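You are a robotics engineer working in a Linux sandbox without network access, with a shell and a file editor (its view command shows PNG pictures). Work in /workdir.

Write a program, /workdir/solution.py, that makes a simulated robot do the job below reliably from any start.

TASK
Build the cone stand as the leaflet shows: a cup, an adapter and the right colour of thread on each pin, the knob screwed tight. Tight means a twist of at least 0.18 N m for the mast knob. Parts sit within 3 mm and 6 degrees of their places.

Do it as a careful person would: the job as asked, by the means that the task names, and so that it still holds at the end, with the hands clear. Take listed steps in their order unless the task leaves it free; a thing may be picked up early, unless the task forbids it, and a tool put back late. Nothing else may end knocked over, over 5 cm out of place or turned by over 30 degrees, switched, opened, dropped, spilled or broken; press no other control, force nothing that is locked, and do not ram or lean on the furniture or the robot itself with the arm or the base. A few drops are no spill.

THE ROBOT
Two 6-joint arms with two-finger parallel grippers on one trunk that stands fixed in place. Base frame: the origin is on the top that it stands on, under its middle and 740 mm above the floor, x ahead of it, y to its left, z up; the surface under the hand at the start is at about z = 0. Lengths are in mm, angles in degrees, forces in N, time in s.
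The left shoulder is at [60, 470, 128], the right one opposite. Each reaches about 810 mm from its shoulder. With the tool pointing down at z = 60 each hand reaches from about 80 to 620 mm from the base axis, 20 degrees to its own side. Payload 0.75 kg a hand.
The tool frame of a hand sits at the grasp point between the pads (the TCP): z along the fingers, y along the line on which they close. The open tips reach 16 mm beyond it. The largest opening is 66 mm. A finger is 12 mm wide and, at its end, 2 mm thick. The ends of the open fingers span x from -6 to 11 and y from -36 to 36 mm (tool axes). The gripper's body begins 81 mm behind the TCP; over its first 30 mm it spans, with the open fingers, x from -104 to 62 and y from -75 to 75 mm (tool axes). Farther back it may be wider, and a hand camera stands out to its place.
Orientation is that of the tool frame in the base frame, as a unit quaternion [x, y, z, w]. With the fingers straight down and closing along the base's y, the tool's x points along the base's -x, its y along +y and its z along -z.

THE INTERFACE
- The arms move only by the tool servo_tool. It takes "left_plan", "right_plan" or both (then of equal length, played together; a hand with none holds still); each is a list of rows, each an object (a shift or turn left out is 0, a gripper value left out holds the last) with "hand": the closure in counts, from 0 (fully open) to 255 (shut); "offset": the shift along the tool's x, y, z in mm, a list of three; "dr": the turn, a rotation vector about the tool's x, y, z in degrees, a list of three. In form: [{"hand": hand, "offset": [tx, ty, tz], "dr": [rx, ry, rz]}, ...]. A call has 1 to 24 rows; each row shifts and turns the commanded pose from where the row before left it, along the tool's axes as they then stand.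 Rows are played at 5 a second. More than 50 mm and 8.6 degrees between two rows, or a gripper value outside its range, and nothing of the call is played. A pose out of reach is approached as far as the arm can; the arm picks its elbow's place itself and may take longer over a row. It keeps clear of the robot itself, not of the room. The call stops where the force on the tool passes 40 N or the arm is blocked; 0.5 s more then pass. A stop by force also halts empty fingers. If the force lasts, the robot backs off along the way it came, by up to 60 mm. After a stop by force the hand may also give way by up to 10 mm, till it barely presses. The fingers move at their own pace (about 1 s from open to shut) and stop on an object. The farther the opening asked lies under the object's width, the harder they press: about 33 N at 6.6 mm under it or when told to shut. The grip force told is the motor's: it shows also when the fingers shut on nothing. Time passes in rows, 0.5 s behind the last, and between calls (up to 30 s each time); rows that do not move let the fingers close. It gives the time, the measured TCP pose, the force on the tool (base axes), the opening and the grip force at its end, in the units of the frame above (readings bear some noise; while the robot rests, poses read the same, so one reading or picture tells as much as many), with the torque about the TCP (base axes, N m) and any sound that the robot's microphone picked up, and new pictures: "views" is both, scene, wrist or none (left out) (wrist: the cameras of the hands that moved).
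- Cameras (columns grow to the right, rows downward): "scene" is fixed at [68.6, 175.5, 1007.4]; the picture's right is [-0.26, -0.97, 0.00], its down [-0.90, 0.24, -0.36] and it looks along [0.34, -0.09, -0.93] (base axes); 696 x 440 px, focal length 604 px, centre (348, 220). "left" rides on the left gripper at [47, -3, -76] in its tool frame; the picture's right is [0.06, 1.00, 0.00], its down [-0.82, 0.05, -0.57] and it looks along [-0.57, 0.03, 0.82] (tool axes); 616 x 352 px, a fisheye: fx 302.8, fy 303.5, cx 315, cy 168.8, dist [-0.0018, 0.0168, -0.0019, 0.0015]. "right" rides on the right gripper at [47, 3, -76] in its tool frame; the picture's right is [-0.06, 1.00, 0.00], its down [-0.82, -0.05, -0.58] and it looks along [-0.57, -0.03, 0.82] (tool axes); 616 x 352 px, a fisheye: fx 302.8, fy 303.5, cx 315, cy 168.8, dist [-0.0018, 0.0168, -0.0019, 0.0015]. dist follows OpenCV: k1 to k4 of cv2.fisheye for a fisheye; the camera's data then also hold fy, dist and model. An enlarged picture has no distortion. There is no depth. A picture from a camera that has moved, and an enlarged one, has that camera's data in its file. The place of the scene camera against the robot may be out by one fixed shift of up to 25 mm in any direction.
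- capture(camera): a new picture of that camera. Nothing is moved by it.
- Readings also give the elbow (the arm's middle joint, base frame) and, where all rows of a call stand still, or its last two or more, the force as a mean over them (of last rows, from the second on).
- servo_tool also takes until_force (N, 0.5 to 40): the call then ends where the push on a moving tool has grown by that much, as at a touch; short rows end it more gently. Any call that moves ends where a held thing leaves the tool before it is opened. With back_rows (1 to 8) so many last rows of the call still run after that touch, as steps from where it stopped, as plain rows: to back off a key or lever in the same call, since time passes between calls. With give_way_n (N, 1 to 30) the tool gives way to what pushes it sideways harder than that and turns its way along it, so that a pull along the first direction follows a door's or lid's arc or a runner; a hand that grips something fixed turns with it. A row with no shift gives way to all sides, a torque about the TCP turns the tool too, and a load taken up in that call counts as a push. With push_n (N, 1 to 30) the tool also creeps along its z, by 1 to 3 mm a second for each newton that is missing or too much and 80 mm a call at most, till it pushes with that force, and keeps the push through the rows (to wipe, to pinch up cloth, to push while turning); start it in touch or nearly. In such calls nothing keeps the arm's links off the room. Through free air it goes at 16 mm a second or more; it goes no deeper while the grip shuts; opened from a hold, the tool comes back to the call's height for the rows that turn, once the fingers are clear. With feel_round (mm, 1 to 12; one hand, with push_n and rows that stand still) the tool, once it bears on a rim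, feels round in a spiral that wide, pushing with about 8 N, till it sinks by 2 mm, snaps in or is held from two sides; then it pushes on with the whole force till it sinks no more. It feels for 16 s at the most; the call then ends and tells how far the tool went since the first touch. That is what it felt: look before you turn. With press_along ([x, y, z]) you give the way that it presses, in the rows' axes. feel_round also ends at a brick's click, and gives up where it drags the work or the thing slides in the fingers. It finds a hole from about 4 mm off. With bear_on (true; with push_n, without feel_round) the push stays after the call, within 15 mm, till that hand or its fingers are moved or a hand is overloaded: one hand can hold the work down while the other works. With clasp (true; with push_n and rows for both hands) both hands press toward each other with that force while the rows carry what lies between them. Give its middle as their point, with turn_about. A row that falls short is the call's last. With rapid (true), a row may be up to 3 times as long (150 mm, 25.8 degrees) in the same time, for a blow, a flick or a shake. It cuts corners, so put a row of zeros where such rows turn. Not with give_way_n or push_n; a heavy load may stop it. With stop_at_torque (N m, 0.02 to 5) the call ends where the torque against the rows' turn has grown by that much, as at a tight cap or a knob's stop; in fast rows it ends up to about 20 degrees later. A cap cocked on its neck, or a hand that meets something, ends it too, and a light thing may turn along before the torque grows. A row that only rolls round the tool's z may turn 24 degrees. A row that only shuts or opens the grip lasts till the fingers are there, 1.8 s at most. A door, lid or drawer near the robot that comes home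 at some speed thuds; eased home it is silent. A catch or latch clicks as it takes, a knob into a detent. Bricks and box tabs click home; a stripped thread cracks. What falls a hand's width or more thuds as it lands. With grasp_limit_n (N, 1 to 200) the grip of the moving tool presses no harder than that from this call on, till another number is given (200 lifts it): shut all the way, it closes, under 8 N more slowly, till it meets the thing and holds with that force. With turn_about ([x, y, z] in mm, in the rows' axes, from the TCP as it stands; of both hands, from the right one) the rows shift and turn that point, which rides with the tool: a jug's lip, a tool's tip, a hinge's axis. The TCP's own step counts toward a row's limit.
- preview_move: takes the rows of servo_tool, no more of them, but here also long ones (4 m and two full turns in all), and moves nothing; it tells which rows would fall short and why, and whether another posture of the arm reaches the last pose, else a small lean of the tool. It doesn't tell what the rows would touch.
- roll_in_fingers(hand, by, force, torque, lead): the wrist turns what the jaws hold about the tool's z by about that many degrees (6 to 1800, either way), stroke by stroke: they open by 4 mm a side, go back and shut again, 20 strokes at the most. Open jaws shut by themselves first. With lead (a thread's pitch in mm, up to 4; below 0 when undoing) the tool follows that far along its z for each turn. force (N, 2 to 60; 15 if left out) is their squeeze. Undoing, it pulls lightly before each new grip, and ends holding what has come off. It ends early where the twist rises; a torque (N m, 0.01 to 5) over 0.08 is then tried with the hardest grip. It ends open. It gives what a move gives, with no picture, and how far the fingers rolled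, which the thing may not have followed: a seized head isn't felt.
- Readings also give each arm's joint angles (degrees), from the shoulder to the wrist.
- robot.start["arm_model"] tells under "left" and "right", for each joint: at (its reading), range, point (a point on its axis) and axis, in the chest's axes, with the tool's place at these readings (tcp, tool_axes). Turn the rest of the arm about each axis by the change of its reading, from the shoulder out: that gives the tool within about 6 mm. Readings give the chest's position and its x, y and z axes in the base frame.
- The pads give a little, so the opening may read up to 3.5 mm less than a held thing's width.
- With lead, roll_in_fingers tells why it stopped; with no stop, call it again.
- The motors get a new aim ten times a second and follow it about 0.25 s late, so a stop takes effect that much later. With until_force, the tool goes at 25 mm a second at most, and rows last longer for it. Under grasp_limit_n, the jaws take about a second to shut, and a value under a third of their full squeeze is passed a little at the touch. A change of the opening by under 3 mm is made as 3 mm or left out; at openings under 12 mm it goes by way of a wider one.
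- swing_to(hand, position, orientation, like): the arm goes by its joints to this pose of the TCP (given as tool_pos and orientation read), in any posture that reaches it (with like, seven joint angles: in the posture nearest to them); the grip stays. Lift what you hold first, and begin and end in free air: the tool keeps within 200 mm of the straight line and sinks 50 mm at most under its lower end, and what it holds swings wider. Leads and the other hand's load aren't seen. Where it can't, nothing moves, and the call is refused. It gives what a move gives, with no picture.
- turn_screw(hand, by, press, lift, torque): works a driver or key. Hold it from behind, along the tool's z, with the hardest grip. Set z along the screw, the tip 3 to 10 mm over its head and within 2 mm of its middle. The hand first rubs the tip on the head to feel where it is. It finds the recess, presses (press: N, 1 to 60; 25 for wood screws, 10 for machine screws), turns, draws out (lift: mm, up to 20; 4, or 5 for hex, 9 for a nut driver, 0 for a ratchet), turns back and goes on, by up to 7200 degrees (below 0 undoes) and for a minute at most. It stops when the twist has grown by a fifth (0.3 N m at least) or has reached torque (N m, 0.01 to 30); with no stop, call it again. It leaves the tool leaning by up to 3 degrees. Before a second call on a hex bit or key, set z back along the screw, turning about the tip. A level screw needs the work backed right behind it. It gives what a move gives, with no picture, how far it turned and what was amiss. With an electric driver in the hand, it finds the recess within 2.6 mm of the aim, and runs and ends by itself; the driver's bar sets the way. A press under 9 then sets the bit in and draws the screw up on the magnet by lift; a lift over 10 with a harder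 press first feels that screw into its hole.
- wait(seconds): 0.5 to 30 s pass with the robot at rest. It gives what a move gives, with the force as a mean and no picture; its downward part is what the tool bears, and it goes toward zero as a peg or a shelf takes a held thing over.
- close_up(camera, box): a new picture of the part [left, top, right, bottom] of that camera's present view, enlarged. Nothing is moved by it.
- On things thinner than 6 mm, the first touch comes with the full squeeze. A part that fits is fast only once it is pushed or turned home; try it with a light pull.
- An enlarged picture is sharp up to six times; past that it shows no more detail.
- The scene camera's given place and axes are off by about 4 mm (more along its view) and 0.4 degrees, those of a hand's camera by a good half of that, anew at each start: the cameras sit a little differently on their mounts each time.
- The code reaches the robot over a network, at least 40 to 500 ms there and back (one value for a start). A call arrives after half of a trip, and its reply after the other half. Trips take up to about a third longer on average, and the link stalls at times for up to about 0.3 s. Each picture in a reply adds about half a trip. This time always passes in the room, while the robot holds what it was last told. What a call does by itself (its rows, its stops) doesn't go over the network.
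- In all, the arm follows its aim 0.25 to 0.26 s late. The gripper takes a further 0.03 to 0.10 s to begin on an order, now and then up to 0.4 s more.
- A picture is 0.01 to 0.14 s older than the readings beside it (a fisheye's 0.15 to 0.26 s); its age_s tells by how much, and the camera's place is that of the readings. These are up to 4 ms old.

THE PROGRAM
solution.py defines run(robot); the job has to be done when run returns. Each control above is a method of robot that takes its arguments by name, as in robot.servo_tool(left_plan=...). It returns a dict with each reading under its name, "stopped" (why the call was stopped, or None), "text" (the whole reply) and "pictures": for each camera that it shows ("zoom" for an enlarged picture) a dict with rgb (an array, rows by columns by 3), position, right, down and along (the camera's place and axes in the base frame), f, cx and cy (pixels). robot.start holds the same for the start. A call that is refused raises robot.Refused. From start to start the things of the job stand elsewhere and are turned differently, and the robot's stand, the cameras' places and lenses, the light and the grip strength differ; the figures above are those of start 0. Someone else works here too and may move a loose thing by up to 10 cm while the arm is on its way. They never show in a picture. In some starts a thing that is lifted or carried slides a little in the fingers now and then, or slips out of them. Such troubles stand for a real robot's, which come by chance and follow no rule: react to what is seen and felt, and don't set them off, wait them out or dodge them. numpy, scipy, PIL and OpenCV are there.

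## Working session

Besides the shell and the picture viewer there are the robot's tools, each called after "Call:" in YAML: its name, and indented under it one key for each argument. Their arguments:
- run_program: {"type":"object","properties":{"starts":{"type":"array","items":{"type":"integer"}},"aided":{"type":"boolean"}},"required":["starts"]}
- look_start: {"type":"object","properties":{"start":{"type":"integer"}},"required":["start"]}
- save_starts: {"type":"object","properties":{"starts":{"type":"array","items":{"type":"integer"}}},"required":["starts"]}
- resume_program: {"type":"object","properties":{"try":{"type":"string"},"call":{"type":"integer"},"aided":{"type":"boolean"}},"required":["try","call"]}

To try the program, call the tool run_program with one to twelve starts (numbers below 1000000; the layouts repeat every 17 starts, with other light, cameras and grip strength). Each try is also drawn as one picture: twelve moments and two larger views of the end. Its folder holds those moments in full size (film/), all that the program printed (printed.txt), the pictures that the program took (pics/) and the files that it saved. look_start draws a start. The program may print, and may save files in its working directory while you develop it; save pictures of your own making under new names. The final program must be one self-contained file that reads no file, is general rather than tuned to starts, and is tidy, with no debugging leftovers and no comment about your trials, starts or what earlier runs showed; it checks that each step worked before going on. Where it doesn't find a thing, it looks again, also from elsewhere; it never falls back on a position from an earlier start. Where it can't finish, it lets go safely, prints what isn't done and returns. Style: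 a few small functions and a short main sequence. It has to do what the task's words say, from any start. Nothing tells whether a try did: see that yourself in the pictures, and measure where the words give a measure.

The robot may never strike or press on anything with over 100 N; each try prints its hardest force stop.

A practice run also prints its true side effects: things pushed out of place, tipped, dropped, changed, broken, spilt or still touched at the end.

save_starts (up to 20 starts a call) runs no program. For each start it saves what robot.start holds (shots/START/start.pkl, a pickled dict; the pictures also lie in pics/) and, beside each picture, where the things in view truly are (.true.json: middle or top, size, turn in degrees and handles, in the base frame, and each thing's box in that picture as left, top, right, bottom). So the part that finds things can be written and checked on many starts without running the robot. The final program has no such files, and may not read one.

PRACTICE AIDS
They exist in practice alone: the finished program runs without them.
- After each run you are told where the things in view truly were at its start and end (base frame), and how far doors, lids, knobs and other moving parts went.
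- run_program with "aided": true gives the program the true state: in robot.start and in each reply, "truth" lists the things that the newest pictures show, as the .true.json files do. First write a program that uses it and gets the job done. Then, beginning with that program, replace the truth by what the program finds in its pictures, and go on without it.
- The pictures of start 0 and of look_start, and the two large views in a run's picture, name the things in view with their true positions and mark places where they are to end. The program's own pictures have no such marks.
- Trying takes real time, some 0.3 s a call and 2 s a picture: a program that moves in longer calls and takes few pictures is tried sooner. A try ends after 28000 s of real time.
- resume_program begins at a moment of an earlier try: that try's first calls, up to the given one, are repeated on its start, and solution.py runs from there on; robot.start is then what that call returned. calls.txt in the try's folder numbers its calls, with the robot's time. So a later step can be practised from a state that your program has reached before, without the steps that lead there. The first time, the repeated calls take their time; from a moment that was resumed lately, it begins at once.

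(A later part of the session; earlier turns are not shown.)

Call:
run_program:
  starts: [131,142,134,137,144,145,146,147,148,149,150,152]

```text
start 131: the program ran to its end; ended at 1490 s after 795 calls; force stops 0; side effects: none; picture: runs/032_start131/film.png
truly, at the start (base frame, mm): cone stand base middle [377.0, 100.0, 42.0], turned -90.0 degrees; spool cup middle [487.0, 305.0, 14.0], turned 90.0 degrees; cone adapter middle [322.0, 310.0, 26.0], turned 90.0 degrees; red embroidery cone middle [514.0, -180.0, 41.0], turned -160.0 degrees; spool cup middle [405.0, 305.0, 14.0], turned 90.0 degrees; cone adapter middle [254.0, 310.0, 26.0], turned 90.0 degrees; yellow embroidery cone middle [432.0, -119.0, 41.0], turned -62.0 degrees; spool cup middle [487.0, 385.0, 14.0], turned 90.0 degrees; cone adapter middle [322.0, 380.0, 26.0], turned 90.0 degrees; green embroidery cone middle [370.0, -215.0, 41.0], turned -18.0 degrees; spool cup middle [405.0, 385.0, 14.0], turned 90.0 degrees; cone adapter middle [254.0, 380.0, 26.0], turned 90.0 degrees; blue embroidery cone middle [364.0, -119.0, 41.0], turned -27.0 degrees; square mast middle [267.0, 96.0, 24.0], turned 131.0 degrees; thread guide bar middle [487.0, 100.0, 23.0], turned -90.0 degrees; mast knob middle [259.0, -162.0, 16.0], turned -5.0 degrees
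truly, at the end (base frame, mm): cone stand base middle [377.0, 100.0, 42.0], turned -90.0 degrees; spool cup middle [377.0, 152.0, 27.0], turned -163.0 degrees; cone adapter middle [378.0, 152.0, 42.0], turned 111.0 degrees; red embroidery cone middle [377.0, 214.0, 57.0], turned -37.0 degrees; spool cup middle [377.0, 214.0, 27.0], turned -13.0 degrees; cone adapter middle [378.0, 214.0, 42.0], turned 82.0 degrees; yellow embroidery cone middle [378.0, 152.0, 57.0], turned -16.0 degrees; spool cup middle [377.0, 48.0, 27.0], turned 106.0 degrees; cone adapter middle [377.0, -14.0, 42.0], turned 122.0 degrees; green embroidery cone middle [377.0, 48.0, 57.0], turned -16.0 degrees; spool cup middle [378.0, -14.0, 27.0], turned -45.0 degrees; cone adapter middle [378.0, 48.0, 42.0], turned 52.0 degrees; blue embroidery cone middle [378.0, -15.0, 57.0], turned 20.0 degrees; square mast middle [377.0, 100.0, 115.0], turned -1.0 degrees; thread guide bar middle [377.0, 100.0, 195.0], turned -90.0 degrees; mast knob middle [377.0, 100.0, 208.0], turned -137.0 degrees

start 142: the program ran to its end; ended at 5850 s after 2410 calls; force stops 0; side effects: none; picture: runs/032_start142/film.png
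truly, at the start (base frame, mm): cone stand base middle [376.0, 137.0, 42.0], turned 79.0 degrees; spool cup middle [487.0, 355.0, 14.0], turned 90.0 degrees; cone adapter middle [322.0, 360.0, 26.0], turned 90.0 degrees; red embroidery cone middle [504.0, -99.0, 41.0], turned -168.0 degrees; spool cup middle [405.0, 355.0, 14.0], turned 90.0 degrees; cone adapter middle [254.0, 360.0, 26.0], turned 90.0 degrees; yellow embroidery cone middle [499.0, -29.0, 41.0], turned -48.0 degrees; spool cup middle [487.0, 435.0, 14.0], turned 90.0 degrees; cone adapter middle [322.0, 430.0, 26.0], turned 90.0 degrees; green embroidery cone middle [351.0, -120.0, 41.0], turned 110.0 degrees; spool cup middle [405.0, 435.0, 14.0], turned 90.0 degrees; cone adapter middle [254.0, 430.0, 26.0], turned 90.0 degrees; blue embroidery cone middle [367.0, -55.0, 41.0], turned 90.0 degrees; square mast middle [267.0, 146.0, 24.0], turned 123.0 degrees; thread guide bar middle [487.0, 150.0, 23.0], turned -90.0 degrees; mast knob middle [235.0, -22.0, 16.0], turned 41.0 degrees
truly, at the end (base frame, mm): cone stand base middle [376.0, 137.0, 42.0], turned 79.0 degrees; spool cup middle [367.0, 86.0, 27.0], turned -176.0 degrees; cone adapter middle [354.0, 25.0, 42.0], turned -78.0 degrees; red embroidery cone middle [355.0, 24.0, 57.0], turned -149.0 degrees; spool cup middle [354.0, 25.0, 27.0], turned 4.0 degrees; cone adapter middle [387.0, 188.0, 42.0], turned 83.0 degrees; yellow embroidery cone middle [366.0, 85.0, 57.0], turned -60.0 degrees; spool cup middle [386.0, 188.0, 27.0], turned -41.0 degrees; cone adapter middle [366.0, 85.0, 42.0], turned 98.0 degrees; green embroidery cone middle [388.0, 187.0, 57.0], turned 175.0 degrees; spool cup middle [398.0, 249.0, 27.0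], turned -41.0 degrees; cone adapter middle [398.0, 248.0, 42.0], turned 127.0 degrees; blue embroidery cone middle [399.0, 248.0, 57.0], turned 110.0 degrees; square mast middle [429.0, 130.0, 47.0], turned -179.0 degrees; thread guide bar middle [508.0, 114.0, 27.0], turned -101.0 degrees; mast knob middle [523.0, 112.0, 22.0], turned 90.0 degrees
Gave up, as no knob is to be seen. Not done: knob

start 134: the program ran to its end; ended at 1249 s after 682 calls; force stops 0; side effects: none; picture: runs/032_start134/film.png
truly, at the start (base frame, mm): cone stand base middle [377.0, 50.0, 42.0], turned -90.0 degrees; spool cup middle [487.0, 255.0, 14.0], turned 90.0 degrees; cone adapter middle [322.0, 260.0, 26.0], turned 90.0 degrees; red embroidery cone middle [463.0, -246.0, 41.0], turned 128.0 degrees; spool cup middle [405.0, 255.0, 14.0], turned 90.0 degrees; cone adapter middle [254.0, 260.0, 26.0], turned 90.0 degrees; yellow embroidery cone middle [457.0, -155.0, 41.0], turned 90.0 degrees; spool cup middle [487.0, 335.0, 14.0], turned 90.0 degrees; cone adapter middle [322.0, 330.0, 26.0], turned 90.0 degrees; green embroidery cone middle [367.0, -233.0, 41.0], turned 90.0 degrees; spool cup middle [405.0, 335.0, 14.0], turned 90.0 degrees; cone adapter middle [254.0, 330.0, 26.0], turned 90.0 degrees; blue embroidery cone middle [367.0, -155.0, 41.0], turned 90.0 degrees; square mast middle [267.0, 46.0, 24.0], turned 130.0 degrees; thread guide bar middle [487.0, 50.0, 23.0], turned -90.0 degrees; mast knob middle [213.0, -87.0, 16.0], turned 170.0 degrees
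truly, at the end (base frame, mm): cone stand base middle [377.0, 50.0, 42.0], turned -90.0 degrees; spool cup middle [378.0, 102.0, 27.0], turned 180.0 degrees; cone adapter middle [377.0, 102.0, 42.0], turned 107.0 degrees; red embroidery cone middle [376.0, 165.0, 57.0], turned -157.0 degrees; spool cup middle [377.0, 164.0, 27.0], turned 15.0 degrees; cone adapter middle [377.0, 165.0, 42.0], turned 73.0 degrees; yellow embroidery cone middle [377.0, 102.0, 57.0], turned 178.0 degrees; spool cup middle [377.0, -64.0, 27.0], turned -30.0 degrees; cone adapter middle [377.0, -3.0, 42.0], turned -9.0 degrees; green embroidery cone middle [378.0, -3.0, 57.0], turned 143.0 degrees; spool cup middle [377.0, -2.0, 27.0], turned -31.0 degrees; cone adapter middle [378.0, -64.0, 42.0], turned 29.0 degrees; blue embroidery cone middle [378.0, -65.0, 57.0], turned 67.0 degrees; square mast middle [377.0, 50.0, 115.0], turned -2.0 degrees; thread guide bar middle [378.0, 50.0, 195.0], turned -91.0 degrees; mast knob middle [377.0, 50.0, 208.0], turned -33.0 degrees

start 137: the program ran to its end; ended at 1288 s after 655 calls; force stops 0; side effects: none; picture: runs/032_start137/film.png
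truly, at the start (base frame, mm): cone stand base middle [377.0, 150.0, 42.0], turned -90.0 degrees; spool cup middle [487.0, 355.0, 14.0], turned 90.0 degrees; cone adapter middle [322.0, 360.0, 26.0], turned 90.0 degrees; red embroidery cone middle [589.0, -136.0, 17.0], turned 97.0 degrees; spool cup middle [405.0, 355.0, 14.0], turned 90.0 degrees; cone adapter middle [254.0, 360.0, 26.0], turned 90.0 degrees; yellow embroidery cone middle [438.0, -68.0, 41.0], turned -166.0 degrees; spool cup middle [487.0, 435.0, 14.0], turned 90.0 degrees; cone adapter middle [322.0, 430.0, 26.0], turned 90.0 degrees; green embroidery cone middle [367.0, -133.0, 41.0], turned 90.0 degrees; spool cup middle [405.0, 435.0, 14.0], turned 90.0 degrees; cone adapter middle [254.0, 430.0, 26.0], turned 90.0 degrees; blue embroidery cone middle [367.0, -55.0, 41.0], turned 90.0 degrees; square mast middle [267.0, 146.0, 24.0], turned 126.0 degrees; thread guide bar middle [487.0, 150.0, 23.0], turned -90.0 degrees; mast knob middle [296.0, -104.0, 16.0], turned -129.0 degrees
truly, at the end (base frame, mm): cone stand base middle [377.0, 150.0, 42.0], turned -90.0 degrees; spool cup middle [378.0, 202.0, 27.0], turned -1.0 degrees; cone adapter middle [378.0, 263.0, 42.0], turned 124.0 degrees; red embroidery cone middle [378.0, 263.0, 57.0], turned 140.0 degrees; spool cup middle [377.0, 264.0, 27.0], turned -1.0 degrees; cone adapter middle [378.0, 202.0, 42.0], turned 85.0 degrees; spool cup middle [378.0, 36.0, 27.0], turned -45.0 degrees; cone adapter middle [377.0, 36.0, 42.0], turned 99.0 degrees; green embroidery cone middle [378.0, 97.0, 57.0], turned 101.0 degrees; spool cup middle [378.0, 98.0, 27.0], turned -30.0 degrees; cone adapter middle [378.0, 98.0, 42.0], turned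 110.0 degrees; blue embroidery cone middle [378.0, 35.0, 57.0], turned 95.0 degrees; square mast middle [377.0, 150.0, 115.0], turned 0.0 degrees; thread guide bar middle [377.0, 150.0, 195.0], turned -89.0 degrees; mast knob middle [377.0, 150.0, 208.0], turned 51.0 degrees; red napkin middle [287.0, 572.0, 22.0], its own corners [[207.0, 659.0, 4.0], [227.0, 491.0, 21.0], [373.0, 495.0, 6.0], [367.0, 652.0, 4.0]], 40% lying open

start 144: the program ran to its end; ended at 1473 s after 686 calls; force stops 0; side effects: none; picture: runs/032_start144/film.png
truly, at the start (base frame, mm): cone stand base middle [377.0, 150.0, 42.0], turned -90.0 degrees; spool cup middle [487.0, 355.0, 14.0], turned 90.0 degrees; cone adapter middle [322.0, 360.0, 26.0], turned 90.0 degrees; red embroidery cone middle [480.0, -120.0, 41.0], turned 147.0 degrees; spool cup middle [405.0, 355.0, 14.0], turned 90.0 degrees; cone adapter middle [254.0, 360.0, 26.0], turned 90.0 degrees; yellow embroidery cone middle [457.0, -55.0, 41.0], turned 90.0 degrees; spool cup middle [487.0, 435.0, 14.0], turned 90.0 degrees; cone adapter middle [322.0, 430.0, 26.0], turned 90.0 degrees; green embroidery cone middle [371.0, -119.0, 41.0], turned 170.0 degrees; spool cup middle [405.0, 435.0, 14.0], turned 90.0 degrees; cone adapter middle [254.0, 430.0, 26.0], turned 90.0 degrees; blue embroidery cone middle [367.0, -55.0, 41.0], turned 90.0 degrees; square mast middle [267.0, 146.0, 24.0], turned 133.0 degrees; thread guide bar middle [487.0, 150.0, 23.0], turned -90.0 degrees; mast knob middle [279.0, -15.0, 16.0], turned 162.0 degrees
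truly, at the end (base frame, mm): cone stand base middle [377.0, 150.0, 42.0], turned -90.0 degrees; spool cup middle [378.0, 202.0, 27.0], turned 0.0 degrees; cone adapter middle [377.0, 264.0, 42.0], turned 97.0 degrees; red embroidery cone middle [377.0, 263.0, 57.0], turned -161.0 degrees; spool cup middle [377.0, 264.0, 27.0], turned -43.0 degrees; cone adapter middle [377.0, 202.0, 42.0], turned 69.0 degrees; yellow embroidery cone middle [377.0, 200.0, 57.0], turned 148.0 degrees; spool cup middle [377.0, 36.0, 27.0], turned 29.0 degrees; cone adapter middle [377.0, 98.0, 42.0], turned 40.0 degrees; green embroidery cone middle [377.0, 97.0, 57.0], turned -159.0 degrees; spool cup middle [377.0, 98.0, 27.0], turned -30.0 degrees; cone adapter middle [377.0, 36.0, 42.0], turned 97.0 degrees; blue embroidery cone middle [378.0, 35.0, 57.0], turned 85.0 degrees; square mast middle [377.0, 150.0, 115.0], turned -2.0 degrees; thread guide bar middle [377.0, 150.0, 195.0], turned -91.0 degrees; mast knob middle [377.0, 150.0, 208.0], turned 83.0 degrees

start 145: the program ran to its end; ended at 1144 s after 639 calls; force stops 0; side effects: none; picture: runs/032_start145/film.png
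truly, at the start (base frame, mm): cone stand base middle [377.0, 150.0, 42.0], turned -90.0 degrees; spool cup middle [487.0, 355.0, 14.0], turned 90.0 degrees; cone adapter middle [322.0, 360.0, 26.0], turned 90.0 degrees; red embroidery cone middle [486.0, -115.0, 41.0], turned 118.0 degrees; spool cup middle [405.0, 355.0, 14.0], turned 90.0 degrees; cone adapter middle [254.0, 360.0, 26.0], turned 90.0 degrees; yellow embroidery cone middle [457.0, -55.0, 41.0], turned 90.0 degrees; spool cup middle [487.0, 435.0, 14.0], turned 90.0 degrees; cone adapter middle [322.0, 430.0, 26.0], turned 90.0 degrees; green embroidery cone middle [379.0, -234.0, 17.0], turned -3.0 degrees; spool cup middle [405.0, 435.0, 14.0], turned 90.0 degrees; cone adapter middle [254.0, 430.0, 26.0], turned 90.0 degrees; blue embroidery cone middle [367.0, -55.0, 41.0], turned 90.0 degrees; square mast middle [267.0, 146.0, 24.0], turned 138.0 degrees; thread guide bar middle [487.0, 150.0, 23.0], turned -90.0 degrees; mast knob middle [243.0, -38.0, 16.0], turned -167.0 degrees
truly, at the end (base frame, mm): cone stand base middle [377.0, 150.0, 42.0], turned -90.0 degrees; spool cup middle [377.0, 98.0, 27.0], turned -1.0 degrees; cone adapter middle [378.0, 264.0, 42.0], turned 108.0 degrees; red embroidery cone middle [379.0, 264.0, 57.0], turned -178.0 degrees; spool cup middle [377.0, 264.0, 27.0], turned 149.0 degrees; cone adapter middle [377.0, 36.0, 42.0], turned 74.0 degrees; yellow embroidery cone middle [378.0, 201.0, 57.0], turned 150.0 degrees; spool cup middle [377.0, 202.0, 27.0], turned -31.0 degrees; cone adapter middle [377.0, 98.0, 42.0], turned 44.0 degrees; green embroidery cone middle [377.0, 98.0, 57.0], turned 82.0 degrees; spool cup middle [377.0, 37.0, 27.0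], turned -46.0 degrees; cone adapter middle [377.0, 202.0, 42.0], turned 38.0 degrees; blue embroidery cone middle [377.0, 36.0, 57.0], turned 93.0 degrees; square mast middle [377.0, 150.0, 115.0], turned -2.0 degrees; thread guide bar middle [377.0, 150.0, 195.0], turned -89.0 degrees; mast knob middle [377.0, 150.0, 208.0], turned 109.0 degrees

start 146: the program ran to its end; ended at 1352 s after 668 calls; force stops 0; side effects: none; picture: runs/032_start146/film.png
truly, at the start (base frame, mm): cone stand base middle [397.0, 154.0, 42.0], turned 80.0 degrees; spool cup middle [487.0, 355.0, 14.0], turned 90.0 degrees; cone adapter middle [322.0, 360.0, 26.0], turned 90.0 degrees; red embroidery cone middle [590.0, -107.0, 17.0], turned -109.0 degrees; spool cup middle [405.0, 355.0, 14.0], turned 90.0 degrees; cone adapter middle [254.0, 360.0, 26.0], turned 90.0 degrees; yellow embroidery cone middle [457.0, -55.0, 41.0], turned 90.0 degrees; spool cup middle [487.0, 435.0, 14.0], turned 90.0 degrees; cone adapter middle [322.0, 430.0, 26.0], turned 90.0 degrees; green embroidery cone middle [376.0, -126.0, 41.0], turned 123.0 degrees; spool cup middle [405.0, 435.0, 14.0], turned 90.0 degrees; cone adapter middle [254.0, 430.0, 26.0], turned 90.0 degrees; blue embroidery cone middle [367.0, -55.0, 41.0], turned 90.0 degrees; square mast middle [267.0, 146.0, 24.0], turned 167.0 degrees; thread guide bar middle [487.0, 150.0, 23.0], turned -90.0 degrees; mast knob middle [281.0, 5.0, 16.0], turned 30.0 degrees
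truly, at the end (base frame, mm): cone stand base middle [397.0, 154.0, 42.0], turned 80.0 degrees; spool cup middle [389.0, 102.0, 27.0], turned -174.0 degrees; cone adapter middle [389.0, 102.0, 42.0], turned 59.0 degrees; red embroidery cone middle [377.0, 40.0, 57.0], turned -27.0 degrees; spool cup middle [378.0, 41.0, 27.0], turned 140.0 degrees; cone adapter middle [377.0, 41.0, 42.0], turned 60.0 degrees; yellow embroidery cone middle [390.0, 101.0, 57.0], turned 112.0 degrees; spool cup middle [418.0, 266.0, 27.0], turned 125.0 degrees; cone adapter middle [418.0, 266.0, 42.0], turned 129.0 degrees; green embroidery cone middle [408.0, 204.0, 57.0], turned 155.0 degrees; spool cup middle [407.0, 205.0, 27.0], turned 110.0 degrees; cone adapter middle [407.0, 204.0, 42.0], turned 55.0 degrees; blue embroidery cone middle [419.0, 265.0, 57.0], turned 127.0 degrees; square mast middle [397.0, 154.0, 115.0], turned -12.0 degrees; thread guide bar middle [398.0, 154.0, 195.0], turned -99.0 degrees; mast knob middle [398.0, 154.0, 208.0], turned -63.0 degrees

start 147: the program ran to its end; ended at 1233 s after 696 calls; force stops 0; side effects: none; picture: runs/032_start147/film.png
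truly, at the start (base frame, mm): cone stand base middle [377.0, 150.0, 42.0], turned -90.0 degrees; spool cup middle [487.0, 355.0, 14.0], turned 90.0 degrees; cone adapter middle [322.0, 360.0, 26.0], turned 90.0 degrees; red embroidery cone middle [477.0, -138.0, 41.0], turned 21.0 degrees; spool cup middle [405.0, 355.0, 14.0], turned 90.0 degrees; cone adapter middle [254.0, 360.0, 26.0], turned 90.0 degrees; yellow embroidery cone middle [506.0, -28.0, 41.0], turned -151.0 degrees; spool cup middle [487.0, 435.0, 14.0], turned 90.0 degrees; cone adapter middle [322.0, 430.0, 26.0], turned 90.0 degrees; green embroidery cone middle [358.0, -192.0, 37.0], turned 36.0 degrees; spool cup middle [405.0, 435.0, 14.0], turned 90.0 degrees; cone adapter middle [254.0, 430.0, 26.0], turned 90.0 degrees; blue embroidery cone middle [367.0, -55.0, 41.0], turned 90.0 degrees; square mast middle [267.0, 146.0, 24.0], turned 139.0 degrees; thread guide bar middle [487.0, 150.0, 23.0], turned -90.0 degrees; mast knob middle [243.0, 7.0, 16.0], turned -33.0 degrees
truly, at the end (base frame, mm): cone stand base middle [377.0, 150.0, 42.0], turned -90.0 degrees; spool cup middle [377.0, 202.0, 27.0], turned -163.0 degrees; cone adapter middle [377.0, 264.0, 42.0], turned 107.0 degrees; red embroidery cone middle [377.0, 264.0, 57.0], turned 99.0 degrees; spool cup middle [378.0, 264.0, 27.0], turned 2.0 degrees; cone adapter middle [377.0, 202.0, 42.0], turned 94.0 degrees; yellow embroidery cone middle [377.0, 201.0, 57.0], turned -121.0 degrees; spool cup middle [377.0, 98.0, 27.0], turned 137.0 degrees; cone adapter middle [377.0, 98.0, 42.0], turned 117.0 degrees; green embroidery cone middle [378.0, 98.0, 57.0], turned 35.0 degrees; spool cup middle [377.0, 37.0, 27.0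], turned 122.0 degrees; cone adapter middle [377.0, 36.0, 42.0], turned 102.0 degrees; blue embroidery cone middle [377.0, 36.0, 57.0], turned 87.0 degrees; square mast middle [377.0, 150.0, 115.0], turned 0.0 degrees; thread guide bar middle [377.0, 150.0, 195.0], turned -89.0 degrees; mast knob middle [377.0, 150.0, 208.0], turned -162.0 degrees

start 148: the program ran to its end; ended at 1382 s after 686 calls; force stops 0; side effects: none; picture: runs/032_start148/film.png
truly, at the start (base frame, mm): cone stand base middle [377.0, 100.0, 42.0], turned -90.0 degrees; spool cup middle [487.0, 305.0, 14.0], turned 90.0 degrees; cone adapter middle [322.0, 310.0, 26.0], turned 90.0 degrees; red embroidery cone middle [514.0, -180.0, 41.0], turned -160.0 degrees; spool cup middle [405.0, 305.0, 14.0], turned 90.0 degrees; cone adapter middle [254.0, 310.0, 26.0], turned 90.0 degrees; yellow embroidery cone middle [432.0, -119.0, 41.0], turned -62.0 degrees; spool cup middle [487.0, 385.0, 14.0], turned 90.0 degrees; cone adapter middle [322.0, 380.0, 26.0], turned 90.0 degrees; green embroidery cone middle [370.0, -215.0, 41.0], turned -18.0 degrees; spool cup middle [405.0, 385.0, 14.0], turned 90.0 degrees; cone adapter middle [254.0, 380.0, 26.0], turned 90.0 degrees; blue embroidery cone middle [364.0, -119.0, 41.0], turned -27.0 degrees; square mast middle [267.0, 96.0, 24.0], turned 131.0 degrees; thread guide bar middle [487.0, 100.0, 23.0], turned -90.0 degrees; mast knob middle [259.0, -162.0, 16.0], turned -5.0 degrees
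truly, at the end (base frame, mm): cone stand base middle [377.0, 100.0, 42.0], turned -90.0 degrees; spool cup middle [377.0, 152.0, 27.0], turned -163.0 degrees; cone adapter middle [377.0, 152.0, 42.0], turned 110.0 degrees; red embroidery cone middle [378.0, 214.0, 57.0], turned -41.0 degrees; spool cup middle [377.0, 214.0, 27.0], turned 159.0 degrees; cone adapter middle [378.0, 214.0, 42.0], turned 92.0 degrees; yellow embroidery cone middle [378.0, 152.0, 57.0], turned -13.0 degrees; spool cup middle [377.0, 48.0, 27.0], turned 122.0 degrees; cone adapter middle [378.0, 48.0, 42.0], turned 103.0 degrees; green embroidery cone middle [379.0, 48.0, 57.0], turned 70.0 degrees; spool cup middle [378.0, -14.0, 27.0], turned -45.0 degrees; cone adapter middle [377.0, -14.0, 42.0], turned 34.0 degrees; blue embroidery cone middle [378.0, -14.0, 57.0], turned 20.0 degrees; square mast middle [377.0, 100.0, 115.0], turned -1.0 degrees; thread guide bar middle [377.0, 100.0, 195.0], turned -89.0 degrees; mast knob middle [377.0, 100.0, 208.0], turned -127.0 degrees

start 149: the program ran to its end; ended at 1436 s after 723 calls; force stops 0; side effects: none; picture: runs/032_start149/film.png
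truly, at the start (base frame, mm): cone stand base middle [377.0, 150.0, 42.0], turned -90.0 degrees; spool cup middle [487.0, 355.0, 14.0], turned 90.0 degrees; cone adapter middle [322.0, 360.0, 26.0], turned 90.0 degrees; red embroidery cone middle [526.0, -120.0, 41.0], turned 119.0 degrees; spool cup middle [405.0, 355.0, 14.0], turned 90.0 degrees; cone adapter middle [254.0, 360.0, 26.0], turned 90.0 degrees; yellow embroidery cone middle [457.0, -55.0, 41.0], turned 90.0 degrees; spool cup middle [487.0, 435.0, 14.0], turned 90.0 degrees; cone adapter middle [322.0, 430.0, 26.0], turned 90.0 degrees; green embroidery cone middle [357.0, -167.0, 41.0], turned -95.0 degrees; spool cup middle [405.0, 435.0, 14.0], turned 90.0 degrees; cone adapter middle [254.0, 430.0, 26.0], turned 90.0 degrees; blue embroidery cone middle [367.0, -55.0, 41.0], turned 90.0 degrees; square mast middle [267.0, 146.0, 24.0], turned 134.0 degrees; thread guide bar middle [487.0, 150.0, 23.0], turned -90.0 degrees; mast knob middle [263.0, -93.0, 16.0], turned -35.0 degrees
truly, at the end (base frame, mm): cone stand base middle [377.0, 150.0, 42.0], turned -90.0 degrees; spool cup middle [377.0, 202.0, 27.0], turned -171.0 degrees; cone adapter middle [377.0, 202.0, 42.0], turned 89.0 degrees; red embroidery cone middle [378.0, 263.0, 57.0], turned -108.0 degrees; spool cup middle [377.0, 264.0, 27.0], turned 28.0 degrees; cone adapter middle [377.0, 263.0, 42.0], turned 124.0 degrees; yellow embroidery cone middle [378.0, 202.0, 57.0], turned 149.0 degrees; spool cup middle [377.0, 36.0, 27.0], turned -46.0 degrees; cone adapter middle [377.0, 35.0, 42.0], turned 30.0 degrees; green embroidery cone middle [378.0, 98.0, 57.0], turned -28.0 degrees; spool cup middle [377.0, 98.0,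 27.0], turned -47.0 degrees; cone adapter middle [377.0, 98.0, 42.0], turned 96.0 degrees; blue embroidery cone middle [378.0, 35.0, 57.0], turned 87.0 degrees; square mast middle [377.0, 150.0, 115.0], turned -1.0 degrees; thread guide bar middle [377.0, 150.0, 195.0], turned -89.0 degrees; mast knob middle [377.0, 150.0, 208.0], turned -149.0 degrees

start 150: the program ran to its end; ended at 1492 s after 723 calls; force stops 0; side effects: none; picture: runs/032_start150/film.png
truly, at the start (base frame, mm): cone stand base middle [377.0, 150.0, 42.0], turned -90.0 degrees; spool cup middle [487.0, 355.0, 14.0], turned 90.0 degrees; cone adapter middle [322.0, 360.0, 26.0], turned 90.0 degrees; red embroidery cone middle [489.0, -165.0, 41.0], turned 34.0 degrees; spool cup middle [405.0, 355.0, 14.0], turned 90.0 degrees; cone adapter middle [254.0, 360.0, 26.0], turned 90.0 degrees; yellow embroidery cone middle [487.0, -59.0, 41.0], turned -177.0 degrees; spool cup middle [487.0, 435.0, 14.0], turned 90.0 degrees; cone adapter middle [322.0, 430.0, 26.0], turned 90.0 degrees; green embroidery cone middle [372.0, -168.0, 41.0], turned 175.0 degrees; spool cup middle [405.0, 435.0, 14.0], turned 90.0 degrees; cone adapter middle [254.0, 430.0, 26.0], turned 90.0 degrees; blue embroidery cone middle [367.0, -55.0, 41.0], turned 90.0 degrees; square mast middle [267.0, 146.0, 24.0], turned 137.0 degrees; thread guide bar middle [487.0, 150.0, 23.0], turned -90.0 degrees; mast knob middle [191.0, 46.0, 13.0], turned 102.0 degrees
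truly, at the end (base frame, mm): cone stand base middle [377.0, 150.0, 42.0], turned -90.0 degrees; spool cup middle [377.0, 264.0, 27.0], turned -164.0 degrees; cone adapter middle [378.0, 264.0, 42.0], turned 91.0 degrees; red embroidery cone middle [378.0, 263.0, 57.0], turned 127.0 degrees; spool cup middle [405.0, 355.0, 14.0], turned 90.0 degrees; cone adapter middle [377.0, 202.0, 39.0], turned 92.0 degrees; yellow embroidery cone middle [378.0, 201.0, 54.0], turned -146.0 degrees; spool cup middle [377.0, 36.0, 27.0], turned 163.0 degrees; cone adapter middle [377.0, 36.0, 42.0], turned 28.0 degrees; green embroidery cone middle [379.0, 97.0, 57.0], turned -141.0 degrees; spool cup middle [377.0, 98.0, 27.0], turned -45.0 degrees; cone adapter middle [378.0, 98.0, 42.0], turned 99.0 degrees; blue embroidery cone middle [378.0, 35.0, 57.0], turned 91.0 degrees; square mast middle [377.0, 150.0, 115.0], turned -2.0 degrees; thread guide bar middle [377.0, 150.0, 195.0], turned -91.0 degrees; mast knob middle [377.0, 150.0, 208.0], turned -52.0 degrees

start 152: the program ran to its end; ended at 1278 s after 659 calls; force stops 0; side effects: none; picture: runs/032_start152/film.png
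truly, at the start (base frame, mm): cone stand base middle [377.0, 150.0, 42.0], turned -90.0 degrees; spool cup middle [487.0, 355.0, 14.0], turned 90.0 degrees; cone adapter middle [322.0, 360.0, 26.0], turned 90.0 degrees; red embroidery cone middle [482.0, -141.0, 41.0], turned 150.0 degrees; spool cup middle [405.0, 355.0, 14.0], turned 90.0 degrees; cone adapter middle [254.0, 360.0, 26.0], turned 90.0 degrees; yellow embroidery cone middle [428.0, -59.0, 41.0], turned -171.0 degrees; spool cup middle [487.0, 435.0, 14.0], turned 90.0 degrees; cone adapter middle [322.0, 430.0, 26.0], turned 90.0 degrees; green embroidery cone middle [367.0, -133.0, 41.0], turned 90.0 degrees; spool cup middle [405.0, 435.0, 14.0], turned 90.0 degrees; cone adapter middle [254.0, 430.0, 26.0], turned 90.0 degrees; blue embroidery cone middle [367.0, -55.0, 41.0], turned 90.0 degrees; square mast middle [267.0, 146.0, 24.0], turned 129.0 degrees; thread guide bar middle [487.0, 150.0, 23.0], turned -90.0 degrees; mast knob middle [219.0, -11.0, 16.0], turned -12.0 degrees
truly, at the end (base frame, mm): cone stand base middle [377.0, 150.0, 42.0], turned -90.0 degrees; spool cup middle [377.0, 202.0, 27.0], turned 1.0 degrees; cone adapter middle [377.0, 264.0, 42.0], turned 124.0 degrees; red embroidery cone middle [376.0, 263.0, 57.0], turned -147.0 degrees; spool cup middle [377.0, 264.0, 27.0], turned 16.0 degrees; cone adapter middle [377.0, 201.0, 42.0], turned 86.0 degrees; yellow embroidery cone middle [378.0, 201.0, 57.0], turned -90.0 degrees; spool cup middle [377.0, 97.0, 27.0], turned -22.0 degrees; cone adapter middle [377.0, 97.0, 42.0], turned 138.0 degrees; green embroidery cone middle [377.0, 97.0, 57.0], turned 106.0 degrees; spool cup middle [377.0, 36.0, 27.0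], turned 121.0 degrees; cone adapter middle [377.0, 35.0, 42.0], turned 44.0 degrees; blue embroidery cone middle [377.0, 34.0, 57.0], turned 85.0 degrees; square mast middle [377.0, 150.0, 115.0], turned -2.0 degrees; thread guide bar middle [377.0, 150.0, 195.0], turned -90.0 degrees; mast knob middle [377.0, 150.0, 208.0], turned -154.0 degrees
```

```bash
cd /workdir; for s in 131 134 137 144 145 146 147 148 149 150 152; do echo == $s; grep "TROUBLE\|REFUSED\|refound\|head \|tightened" runs/032_start$s/log.txt | cut -c1-130; done; echo; sed -n 36,75p runs/032_start150/log.txt | cut -c1-190
```

```text
== 131
224 TROUBLE what=a move was stopped: stopped in row 6 (left hand): the held thing left the tool; the commanded pose is now the mea
239 refound kind=adapter middle=[309.5  339.39  25.12] z=[-0.01  0.    1.  ]
405 TROUBLE what=the green cone is not where it was
417 refound kind=green cone middle=[110.71  -6.45  33.15] z=[ 0.02 -0.    1.  ]
464 TROUBLE what=a move was stopped: stopped in row 6 (left hand): the held thing left the tool; the commanded pose is now the mea
481 refound kind=blue cone middle=[375.49 -99.08  42.14] z=[-0. -0.  1.]
773 tightened most=0.29 twists=[0.16 0.18 0.18 0.2  0.19 0.19 0.2  0.22 0.23 0.23 0.19 0.24 0.22 0.2  0.26 0.29 0.28 0.26 0.32 0.3
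787   fit check_head bar score=0.92 tries=2 moved=[ 0.75 -0.47  0.59  0.1   0.17 -0.32]
787   fit check_head knob score=0.66 tries=10 moved=[-0.17  0.22 -1.13 -0.01  0.01  0.  ]
787 head score=0.66 lift=-0.14 skew=-0.32
== 134
282 TROUBLE what=the red cone is not where it was
293 refound kind=red cone middle=[ 410.74 -207.92   42.08] z=[-0.  0.  1.]
660 tightened most=0.27 twists=[0.13 0.04 0.17 0.17 0.19 0.18 0.17 0.19 0.25 0.24 0.24 0.26 0.23 0.26 0.28 0.29 0.3  0.28] frictio
674   fit check_head bar score=0.89 tries=2 moved=[-1.49  2.25  0.05  0.1   0.03 -0.61]
674   fit check_head knob score=0.72 tries=10 moved=[-0.09  0.13 -1.14 -0.    0.    0.  ]
674 head score=0.72 lift=-0.14 skew=-0.61
== 137
633 tightened most=0.25 twists=[ 0.13  0.15  0.2   0.18  0.21  0.19  0.21  0.21  0.22  0.24  0.24  0.23  0.21  0.24  0.25  0.27  0
647   fit check_head bar score=0.90 tries=2 moved=[-0.03  0.89  0.37  0.12  0.19  0.89]
647   fit check_head knob score=0.70 tries=10 moved=[-0.14  0.21 -1.1  -0.01  0.01 -0.  ]
647 head score=0.70 lift=-0.10 skew=0.89
== 144
70 TROUBLE what=a move was stopped: stopped in row 18 (left hand): the held thing left the tool; the commanded pose is now the mea
92 refound kind=cup middle=[388.55 297.59  26.34] z=[-0.02  0.01  1.  ]
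181 TROUBLE what=the cup is not where it was
192 refound kind=cup middle=[440.38 392.69  13.13] z=[-0.03  0.    1.  ]
663 tightened most=0.28 twists=[0.15 0.12 0.15 0.2  0.18 0.16 0.17 0.18 0.2  0.22 0.19 0.26 0.23 0.26 0.24 0.3  0.27 0.28 0.32] fr
677   fit check_head bar score=0.92 tries=2 moved=[-0.11  0.2   0.09  0.17  0.08 -0.32]
677   fit check_head knob score=0.66 tries=10 moved=[-0.12  0.15 -1.04 -0.01  0.01 -0.  ]
677 head score=0.66 lift=-0.04 skew=-0.32
== 145
617 tightened most=0.28 twists=[0.15 0.03 0.13 0.14 0.15 0.18 0.19 0.16 0.19 0.21 0.22 0.23 0.25 0.23 0.23 0.27 0.29 0.27 0.25 0.2
631   fit check_head bar score=0.88 tries=2 moved=[-0.14  0.7   0.95  0.72  0.3   1.18]
631   fit check_head knob score=0.61 tries=10 moved=[-0.05  0.1  -1.08 -0.01  0.01  0.  ]
631 head score=0.61 lift=-0.08 skew=1.18
== 146
190 TROUBLE what=the adapter is not where it was
201 refound kind=adapter middle=[361.31 426.61  24.19] z=[-0.01  0.01  1.  ]
645 tightened most=0.28 twists=[0.09 0.13 0.09 0.12 0.14 0.11 0.16 0.17 0.2  0.14 0.17 0.15 0.2  0.23 0.23 0.21 0.18 0.23 0.24 0.0
659   fit check_head bar score=0.90 tries=2 moved=[0.23 1.01 0.82 0.39 0.3  1.13]
659   fit check_head knob score=0.70 tries=10 moved=[-0.12  0.22 -1.13 -0.    0.01 -0.  ]
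659 head score=0.70 lift=-0.13 skew=1.13
== 147
352 TROUBLE what=the green cone is not where it was
363 refound kind=green cone middle=[132.11  -6.48  33.65] z=[ 0. -0.  1.]
673 tightened most=0.23 twists=[0.13 0.13 0.13 0.13 0.14 0.16 0.08 0.15 0.14 0.2  0.18 0.14 0.18 0.18 0.16 0.2  0.13 0.18 0.21 0.2
687   fit check_head bar score=0.77 tries=10 moved=[-0.02 -0.45 -2.68 -0.05  0.33  1.86]
687   fit check_head knob score=0.63 tries=10 moved=[-0.22  0.27 -1.1  -0.    0.01  0.  ]
687 head score=0.63 lift=-0.11 skew=1.86
== 148
69 TROUBLE what=a move was stopped: stopped in row 10 (left hand): the held thing left the tool; the commanded pose is now the mea
84 refound kind=cup middle=[409.33 284.47  20.02] z=[-0.01  0.28  0.96]
664 tightened most=0.25 twists=[0.09 0.15 0.16 0.14 0.17 0.16 0.19 0.18 0.21 0.22 0.24 0.19 0.24 0.26 0.24 0.23 0.28 0.26 0.26 0.1
678   fit check_head bar score=0.91 tries=2 moved=[ 1.03 -0.37  0.58  0.17  0.25  1.03]
678   fit check_head knob score=0.70 tries=10 moved=[-0.06  0.1  -1.12 -0.01  0.01 -0.  ]
678 head score=0.70 lift=-0.12 skew=1.03
== 149
93 TROUBLE what=a move was stopped: stopped in row 6 (left hand): the held thing left the tool; the commanded pose is now the meas
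108 refound kind=cup middle=[483.41 339.99  13.98] z=[-0.02  0.    1.  ]
381 TROUBLE what=a move was stopped: stopped in row 6 (right hand): the held thing left the tool; the commanded pose is now the me
396 refound kind=green cone middle=[ 341.43 -177.54   42.52] z=[0. 0. 1.]
474 TROUBLE what=a move was stopped: stopped in row 6 (left hand): the held thing left the tool; the commanded pose is now the mea
489 refound kind=mast middle=[253.78 137.28  23.21] z=[-0.02 -1.   -0.  ]
701 tightened most=0.28 twists=[0.2  0.14 0.16 0.19 0.14 0.19 0.17 0.19 0.2  0.2  0.22 0.23 0.26 0.22 0.23 0.28 0.27 0.28 0.3  0.3
715   fit check_head bar score=0.77 tries=10 moved=[-0.29 -1.39 -1.34  0.31  0.01  0.91]
715   fit check_head knob score=0.61 tries=10 moved=[-0.07  0.09 -1.02 -0.01  0.   -0.  ]
715 head score=0.61 lift=-0.02 skew=0.91
== 150
164 refound kind=cup middle=[375.45 205.6   26.44] z=[-0.  0.  1.]
700 tightened most=0.28 twists=[0.1  0.12 0.19 0.2  0.16 0.16 0.22 0.16 0.2  0.19 0.19 0.24 0.19 0.13 0.11 0.11 0.24 0.29 0.24 0.2
714   fit check_head bar score=0.92 tries=2 moved=[ 0.5   0.27  0.42  0.13  0.23 -0.57]
714   fit check_head knob score=0.71 tries=10 moved=[-0.2   0.26 -1.13 -0.01  0.01  0.  ]
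714 head score=0.71 lift=-0.13 skew=-0.57
== 152
127 TROUBLE what=the fingers did not get the cup
142 refound kind=cup middle=[426.16 379.61  13.56] z=[0.   0.01 1.  ]
636 tightened most=0.28 twists=[0.14 0.17 0.17 0.19 0.17 0.19 0.19 0.15 0.18 0.21 0.24 0.22 0.23 0.25 0.26 0.31 0.27 0.28 0.29] fr
650   fit check_head bar score=0.91 tries=2 moved=[-0.52  0.65 -0.05  0.1  -0.1   0.38]
650   fit check_head knob score=0.72 tries=10 moved=[-0.03  0.05 -1.07 -0.01  0.01 -0.  ]
650 head score=0.72 lift=-0.07 skew=0.38

56 found kind=red cone middle=[ 490.95 -160.04   41.66] z=[-0.  0.  1.]
56 found kind=yellow cone middle=[487.5  -54.15  42.02] z=[-0. -0.  1.]
56 found kind=green cone middle=[ 373.74 -164.37   41.86] z=[-0.  0.  1.]
56 found kind=blue cone middle=[367.41 -51.33  42.11] z=[-0.01 -0.01  1.  ]
56 found kind=adapter middle=[318.46 363.43  25.14] z=[-0.  0.  1.]
56 found kind=adapter middle=[250.28 362.81  24.95] z=[-0.  0.  1.]
56 found kind=adapter middle=[249.84 432.7   25.82] z=[ 0.   -0.01  1.  ]
56 found kind=adapter middle=[317.75 433.35  25.73] z=[-0.01 -0.    1.  ]
56 found kind=knob middle=[190.73  47.64  11.97] z=[-1.   -0.08  0.04]
56 snap fitted=0
56 plan kind=cup side=left cost=12.54 grasp=[ -0.   0.  18.   0. 180.   0.] start=[ 483.69  360.22    7.76    0.71    0.15 -150.  ] end=[374.33 267.95  21.     0.     0.   -44.44]
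63   fit sight cup score=0.82 tries=2 moved=[-0.18 -0.66  0.59 -0.93  0.74 -0.  ]
69 shut miss=[ 0.16 -0.11  0.6  -0.01 -0.09 -0.09] width=50.40 force=9.60
74   fit gauge cup score=0.72 tries=10 moved=[ 0.59 -0.21  0.15  0.7  -0.49  0.  ]
75   fit aim base score=0.87 tries=2 moved=[-0.4   0.19  0.    0.   -0.    0.01]
78 trimmed at=[ 1.2   0.02 58.69] steps=[-0.06  0.18]
79 dipped at=[-1.02  0.03 -7.27] force=[ 1.9 -0.5 -1.4]
80 lowered level=41 at=[ 0.31  0.31 40.31] force=[ 0.8  0.2 -0.1]
81 lowered level=-1 at=[-0.33  0.29 -0.4 ] force=[-1.4  0.7  4.4]
85   fit seated cup score=0.88 tries=2 moved=[ 0.61 -0.26 -0.    0.1  -0.17  0.  ]
85 seated? kind=cup miss=[ 0.61 -0.26 -0.    0.1  -0.17  0.  ]
85 snap fitted=1
85 plan kind=cup side=left cost=10.09 grasp=[ -0.   0.  18.   0. 180.   0.] start=[482.46 439.43   8.84   0.76   0.31 -90.  ] end=[374.54 206.15  21.     0.    -0.   -44.42]
89   fit sight cup score=0.84 tries=2 moved=[ 0.56  0.43 -0.3  -0.59  0.1  -0.  ]
94 shut miss=[ 1.03 -0.48  0.04 -0.07 -0.13 -0.18] width=50.40 force=8.90
98   fit gauge cup score=0.65 tries=10 moved=[ 0.56 -0.13  0.25  0.11 -1.25 -0.  ]
99   fit aim base score=0.87 tries=2 moved=[ 0.26  0.16  0.    0.   -0.   -0.03]
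101 trimmed at=[ 0.07 -0.44 59.01] steps=[-0.12 -0.11]
102 dipped at=[-0.56  0.1  -4.56] force=[-1.   0.  -0.9]
103 lowered level=41 at=[ 0.51 -0.15 42.61] force=[-0.8  1.1  1.1]
104 lowered level=-1 at=[0.57 0.17 0.02] force=[-1.  -0.1  1.6]
108   fit seated cup score=0.83 tries=2 moved=[ 0.69 -0.35 -0.2  -0.09 -0.16  0.  ]
108 seated? kind=cup miss=[ 0.69 -0.35 -0.2  -0.09 -0.16  0.  ]
108 snap fitted=2
108 plan kind=cup side=left cost=11.19 grasp=[ -0.   0.  18.   0. 180.   0.] start=[400.78 439.1    8.38   0.25  -1.05  74.99] end=[375.82 102.32  21.     0.    -0.   -59.45]
113   fit sight cup score=0.83 tries=2 moved=[-0.12  0.05 -0.17 -0.43  0.3  -0.  ]
118 shut miss=[ 0.8   0.46 -1.05 -0.12  0.01 -0.17] width=48.80 force=8.70
123   fit gauge cup score=0.83 tries=2 moved=[-0.26 -0.11 -0.34 -0.04  0.25 -0.01]
124   fit aim base score=0.90 tries=2 moved=[-0.08 -0.18  0.   -0.    0.   -0.  ]
127 trimmed at=[ 0.55  0.37 60.6 ] steps=[0.07 0.02]
```

View /workdir/runs/032_start137/film.png

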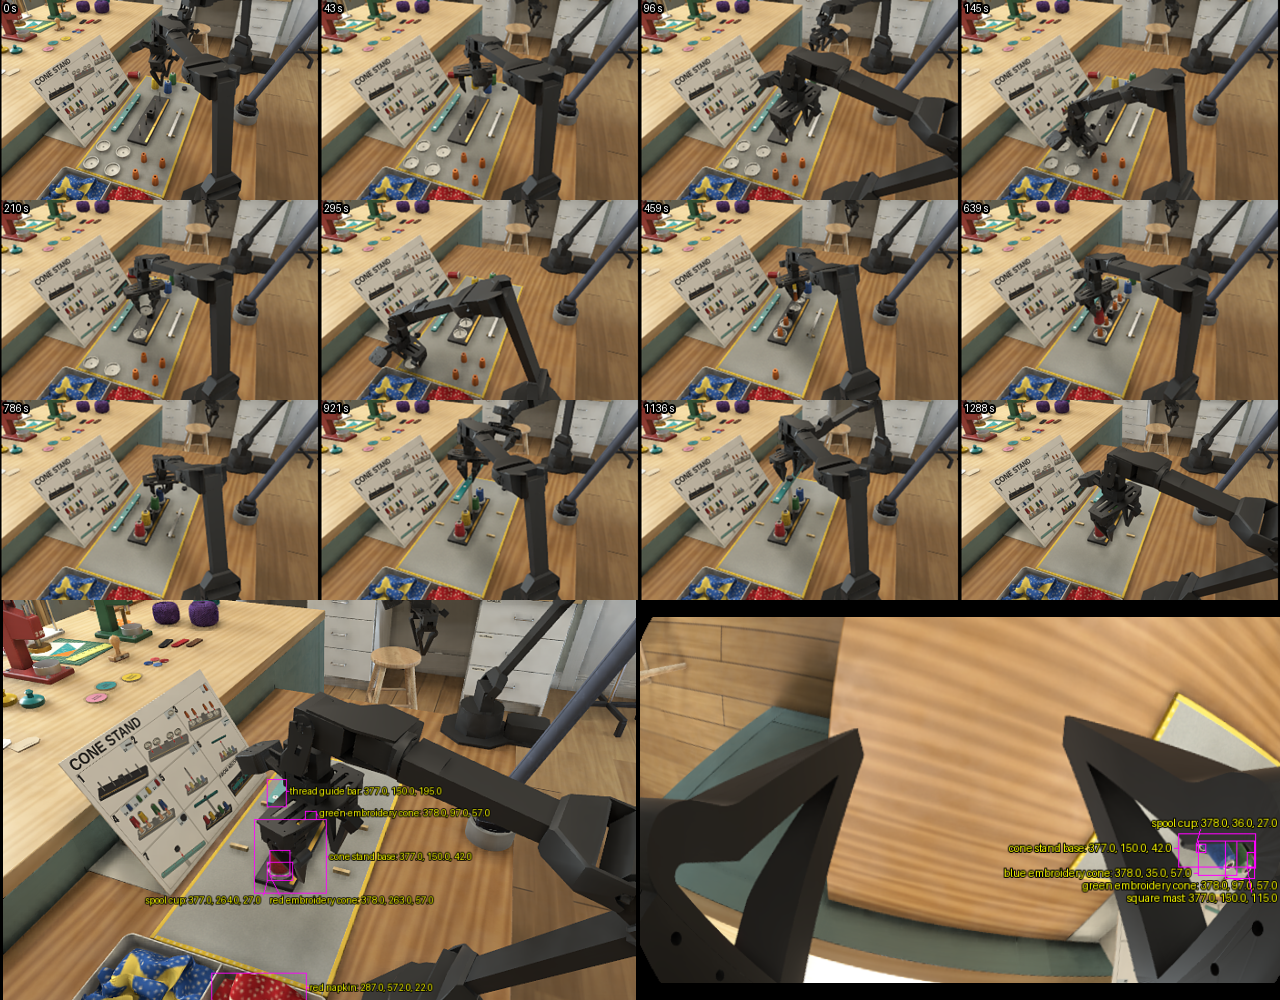

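```bash
cd /workdir; ls; ls runs | tail -15; wc -l src/*.py solution.py
```

```text
__pycache__
dev
pics
runs
shots
solution.py
src
start0
031_start141
031_start142
031_start143
032_start131
032_start134
032_start137
032_start142
032_start144
032_start145
032_start146
032_start147
032_start148
032_start149
032_start150
032_start152
    75 src/a_geom.py
   262 src/b_arm.py
    97 src/c_shapes.py
   112 src/d_parts.py
   169 src/e_vision.py
   273 src/f_cell.py
   165 src/g_work.py
   271 src/h_job.py
    49 src/z_dev.py
  1473 solution.py
  2946 total
```

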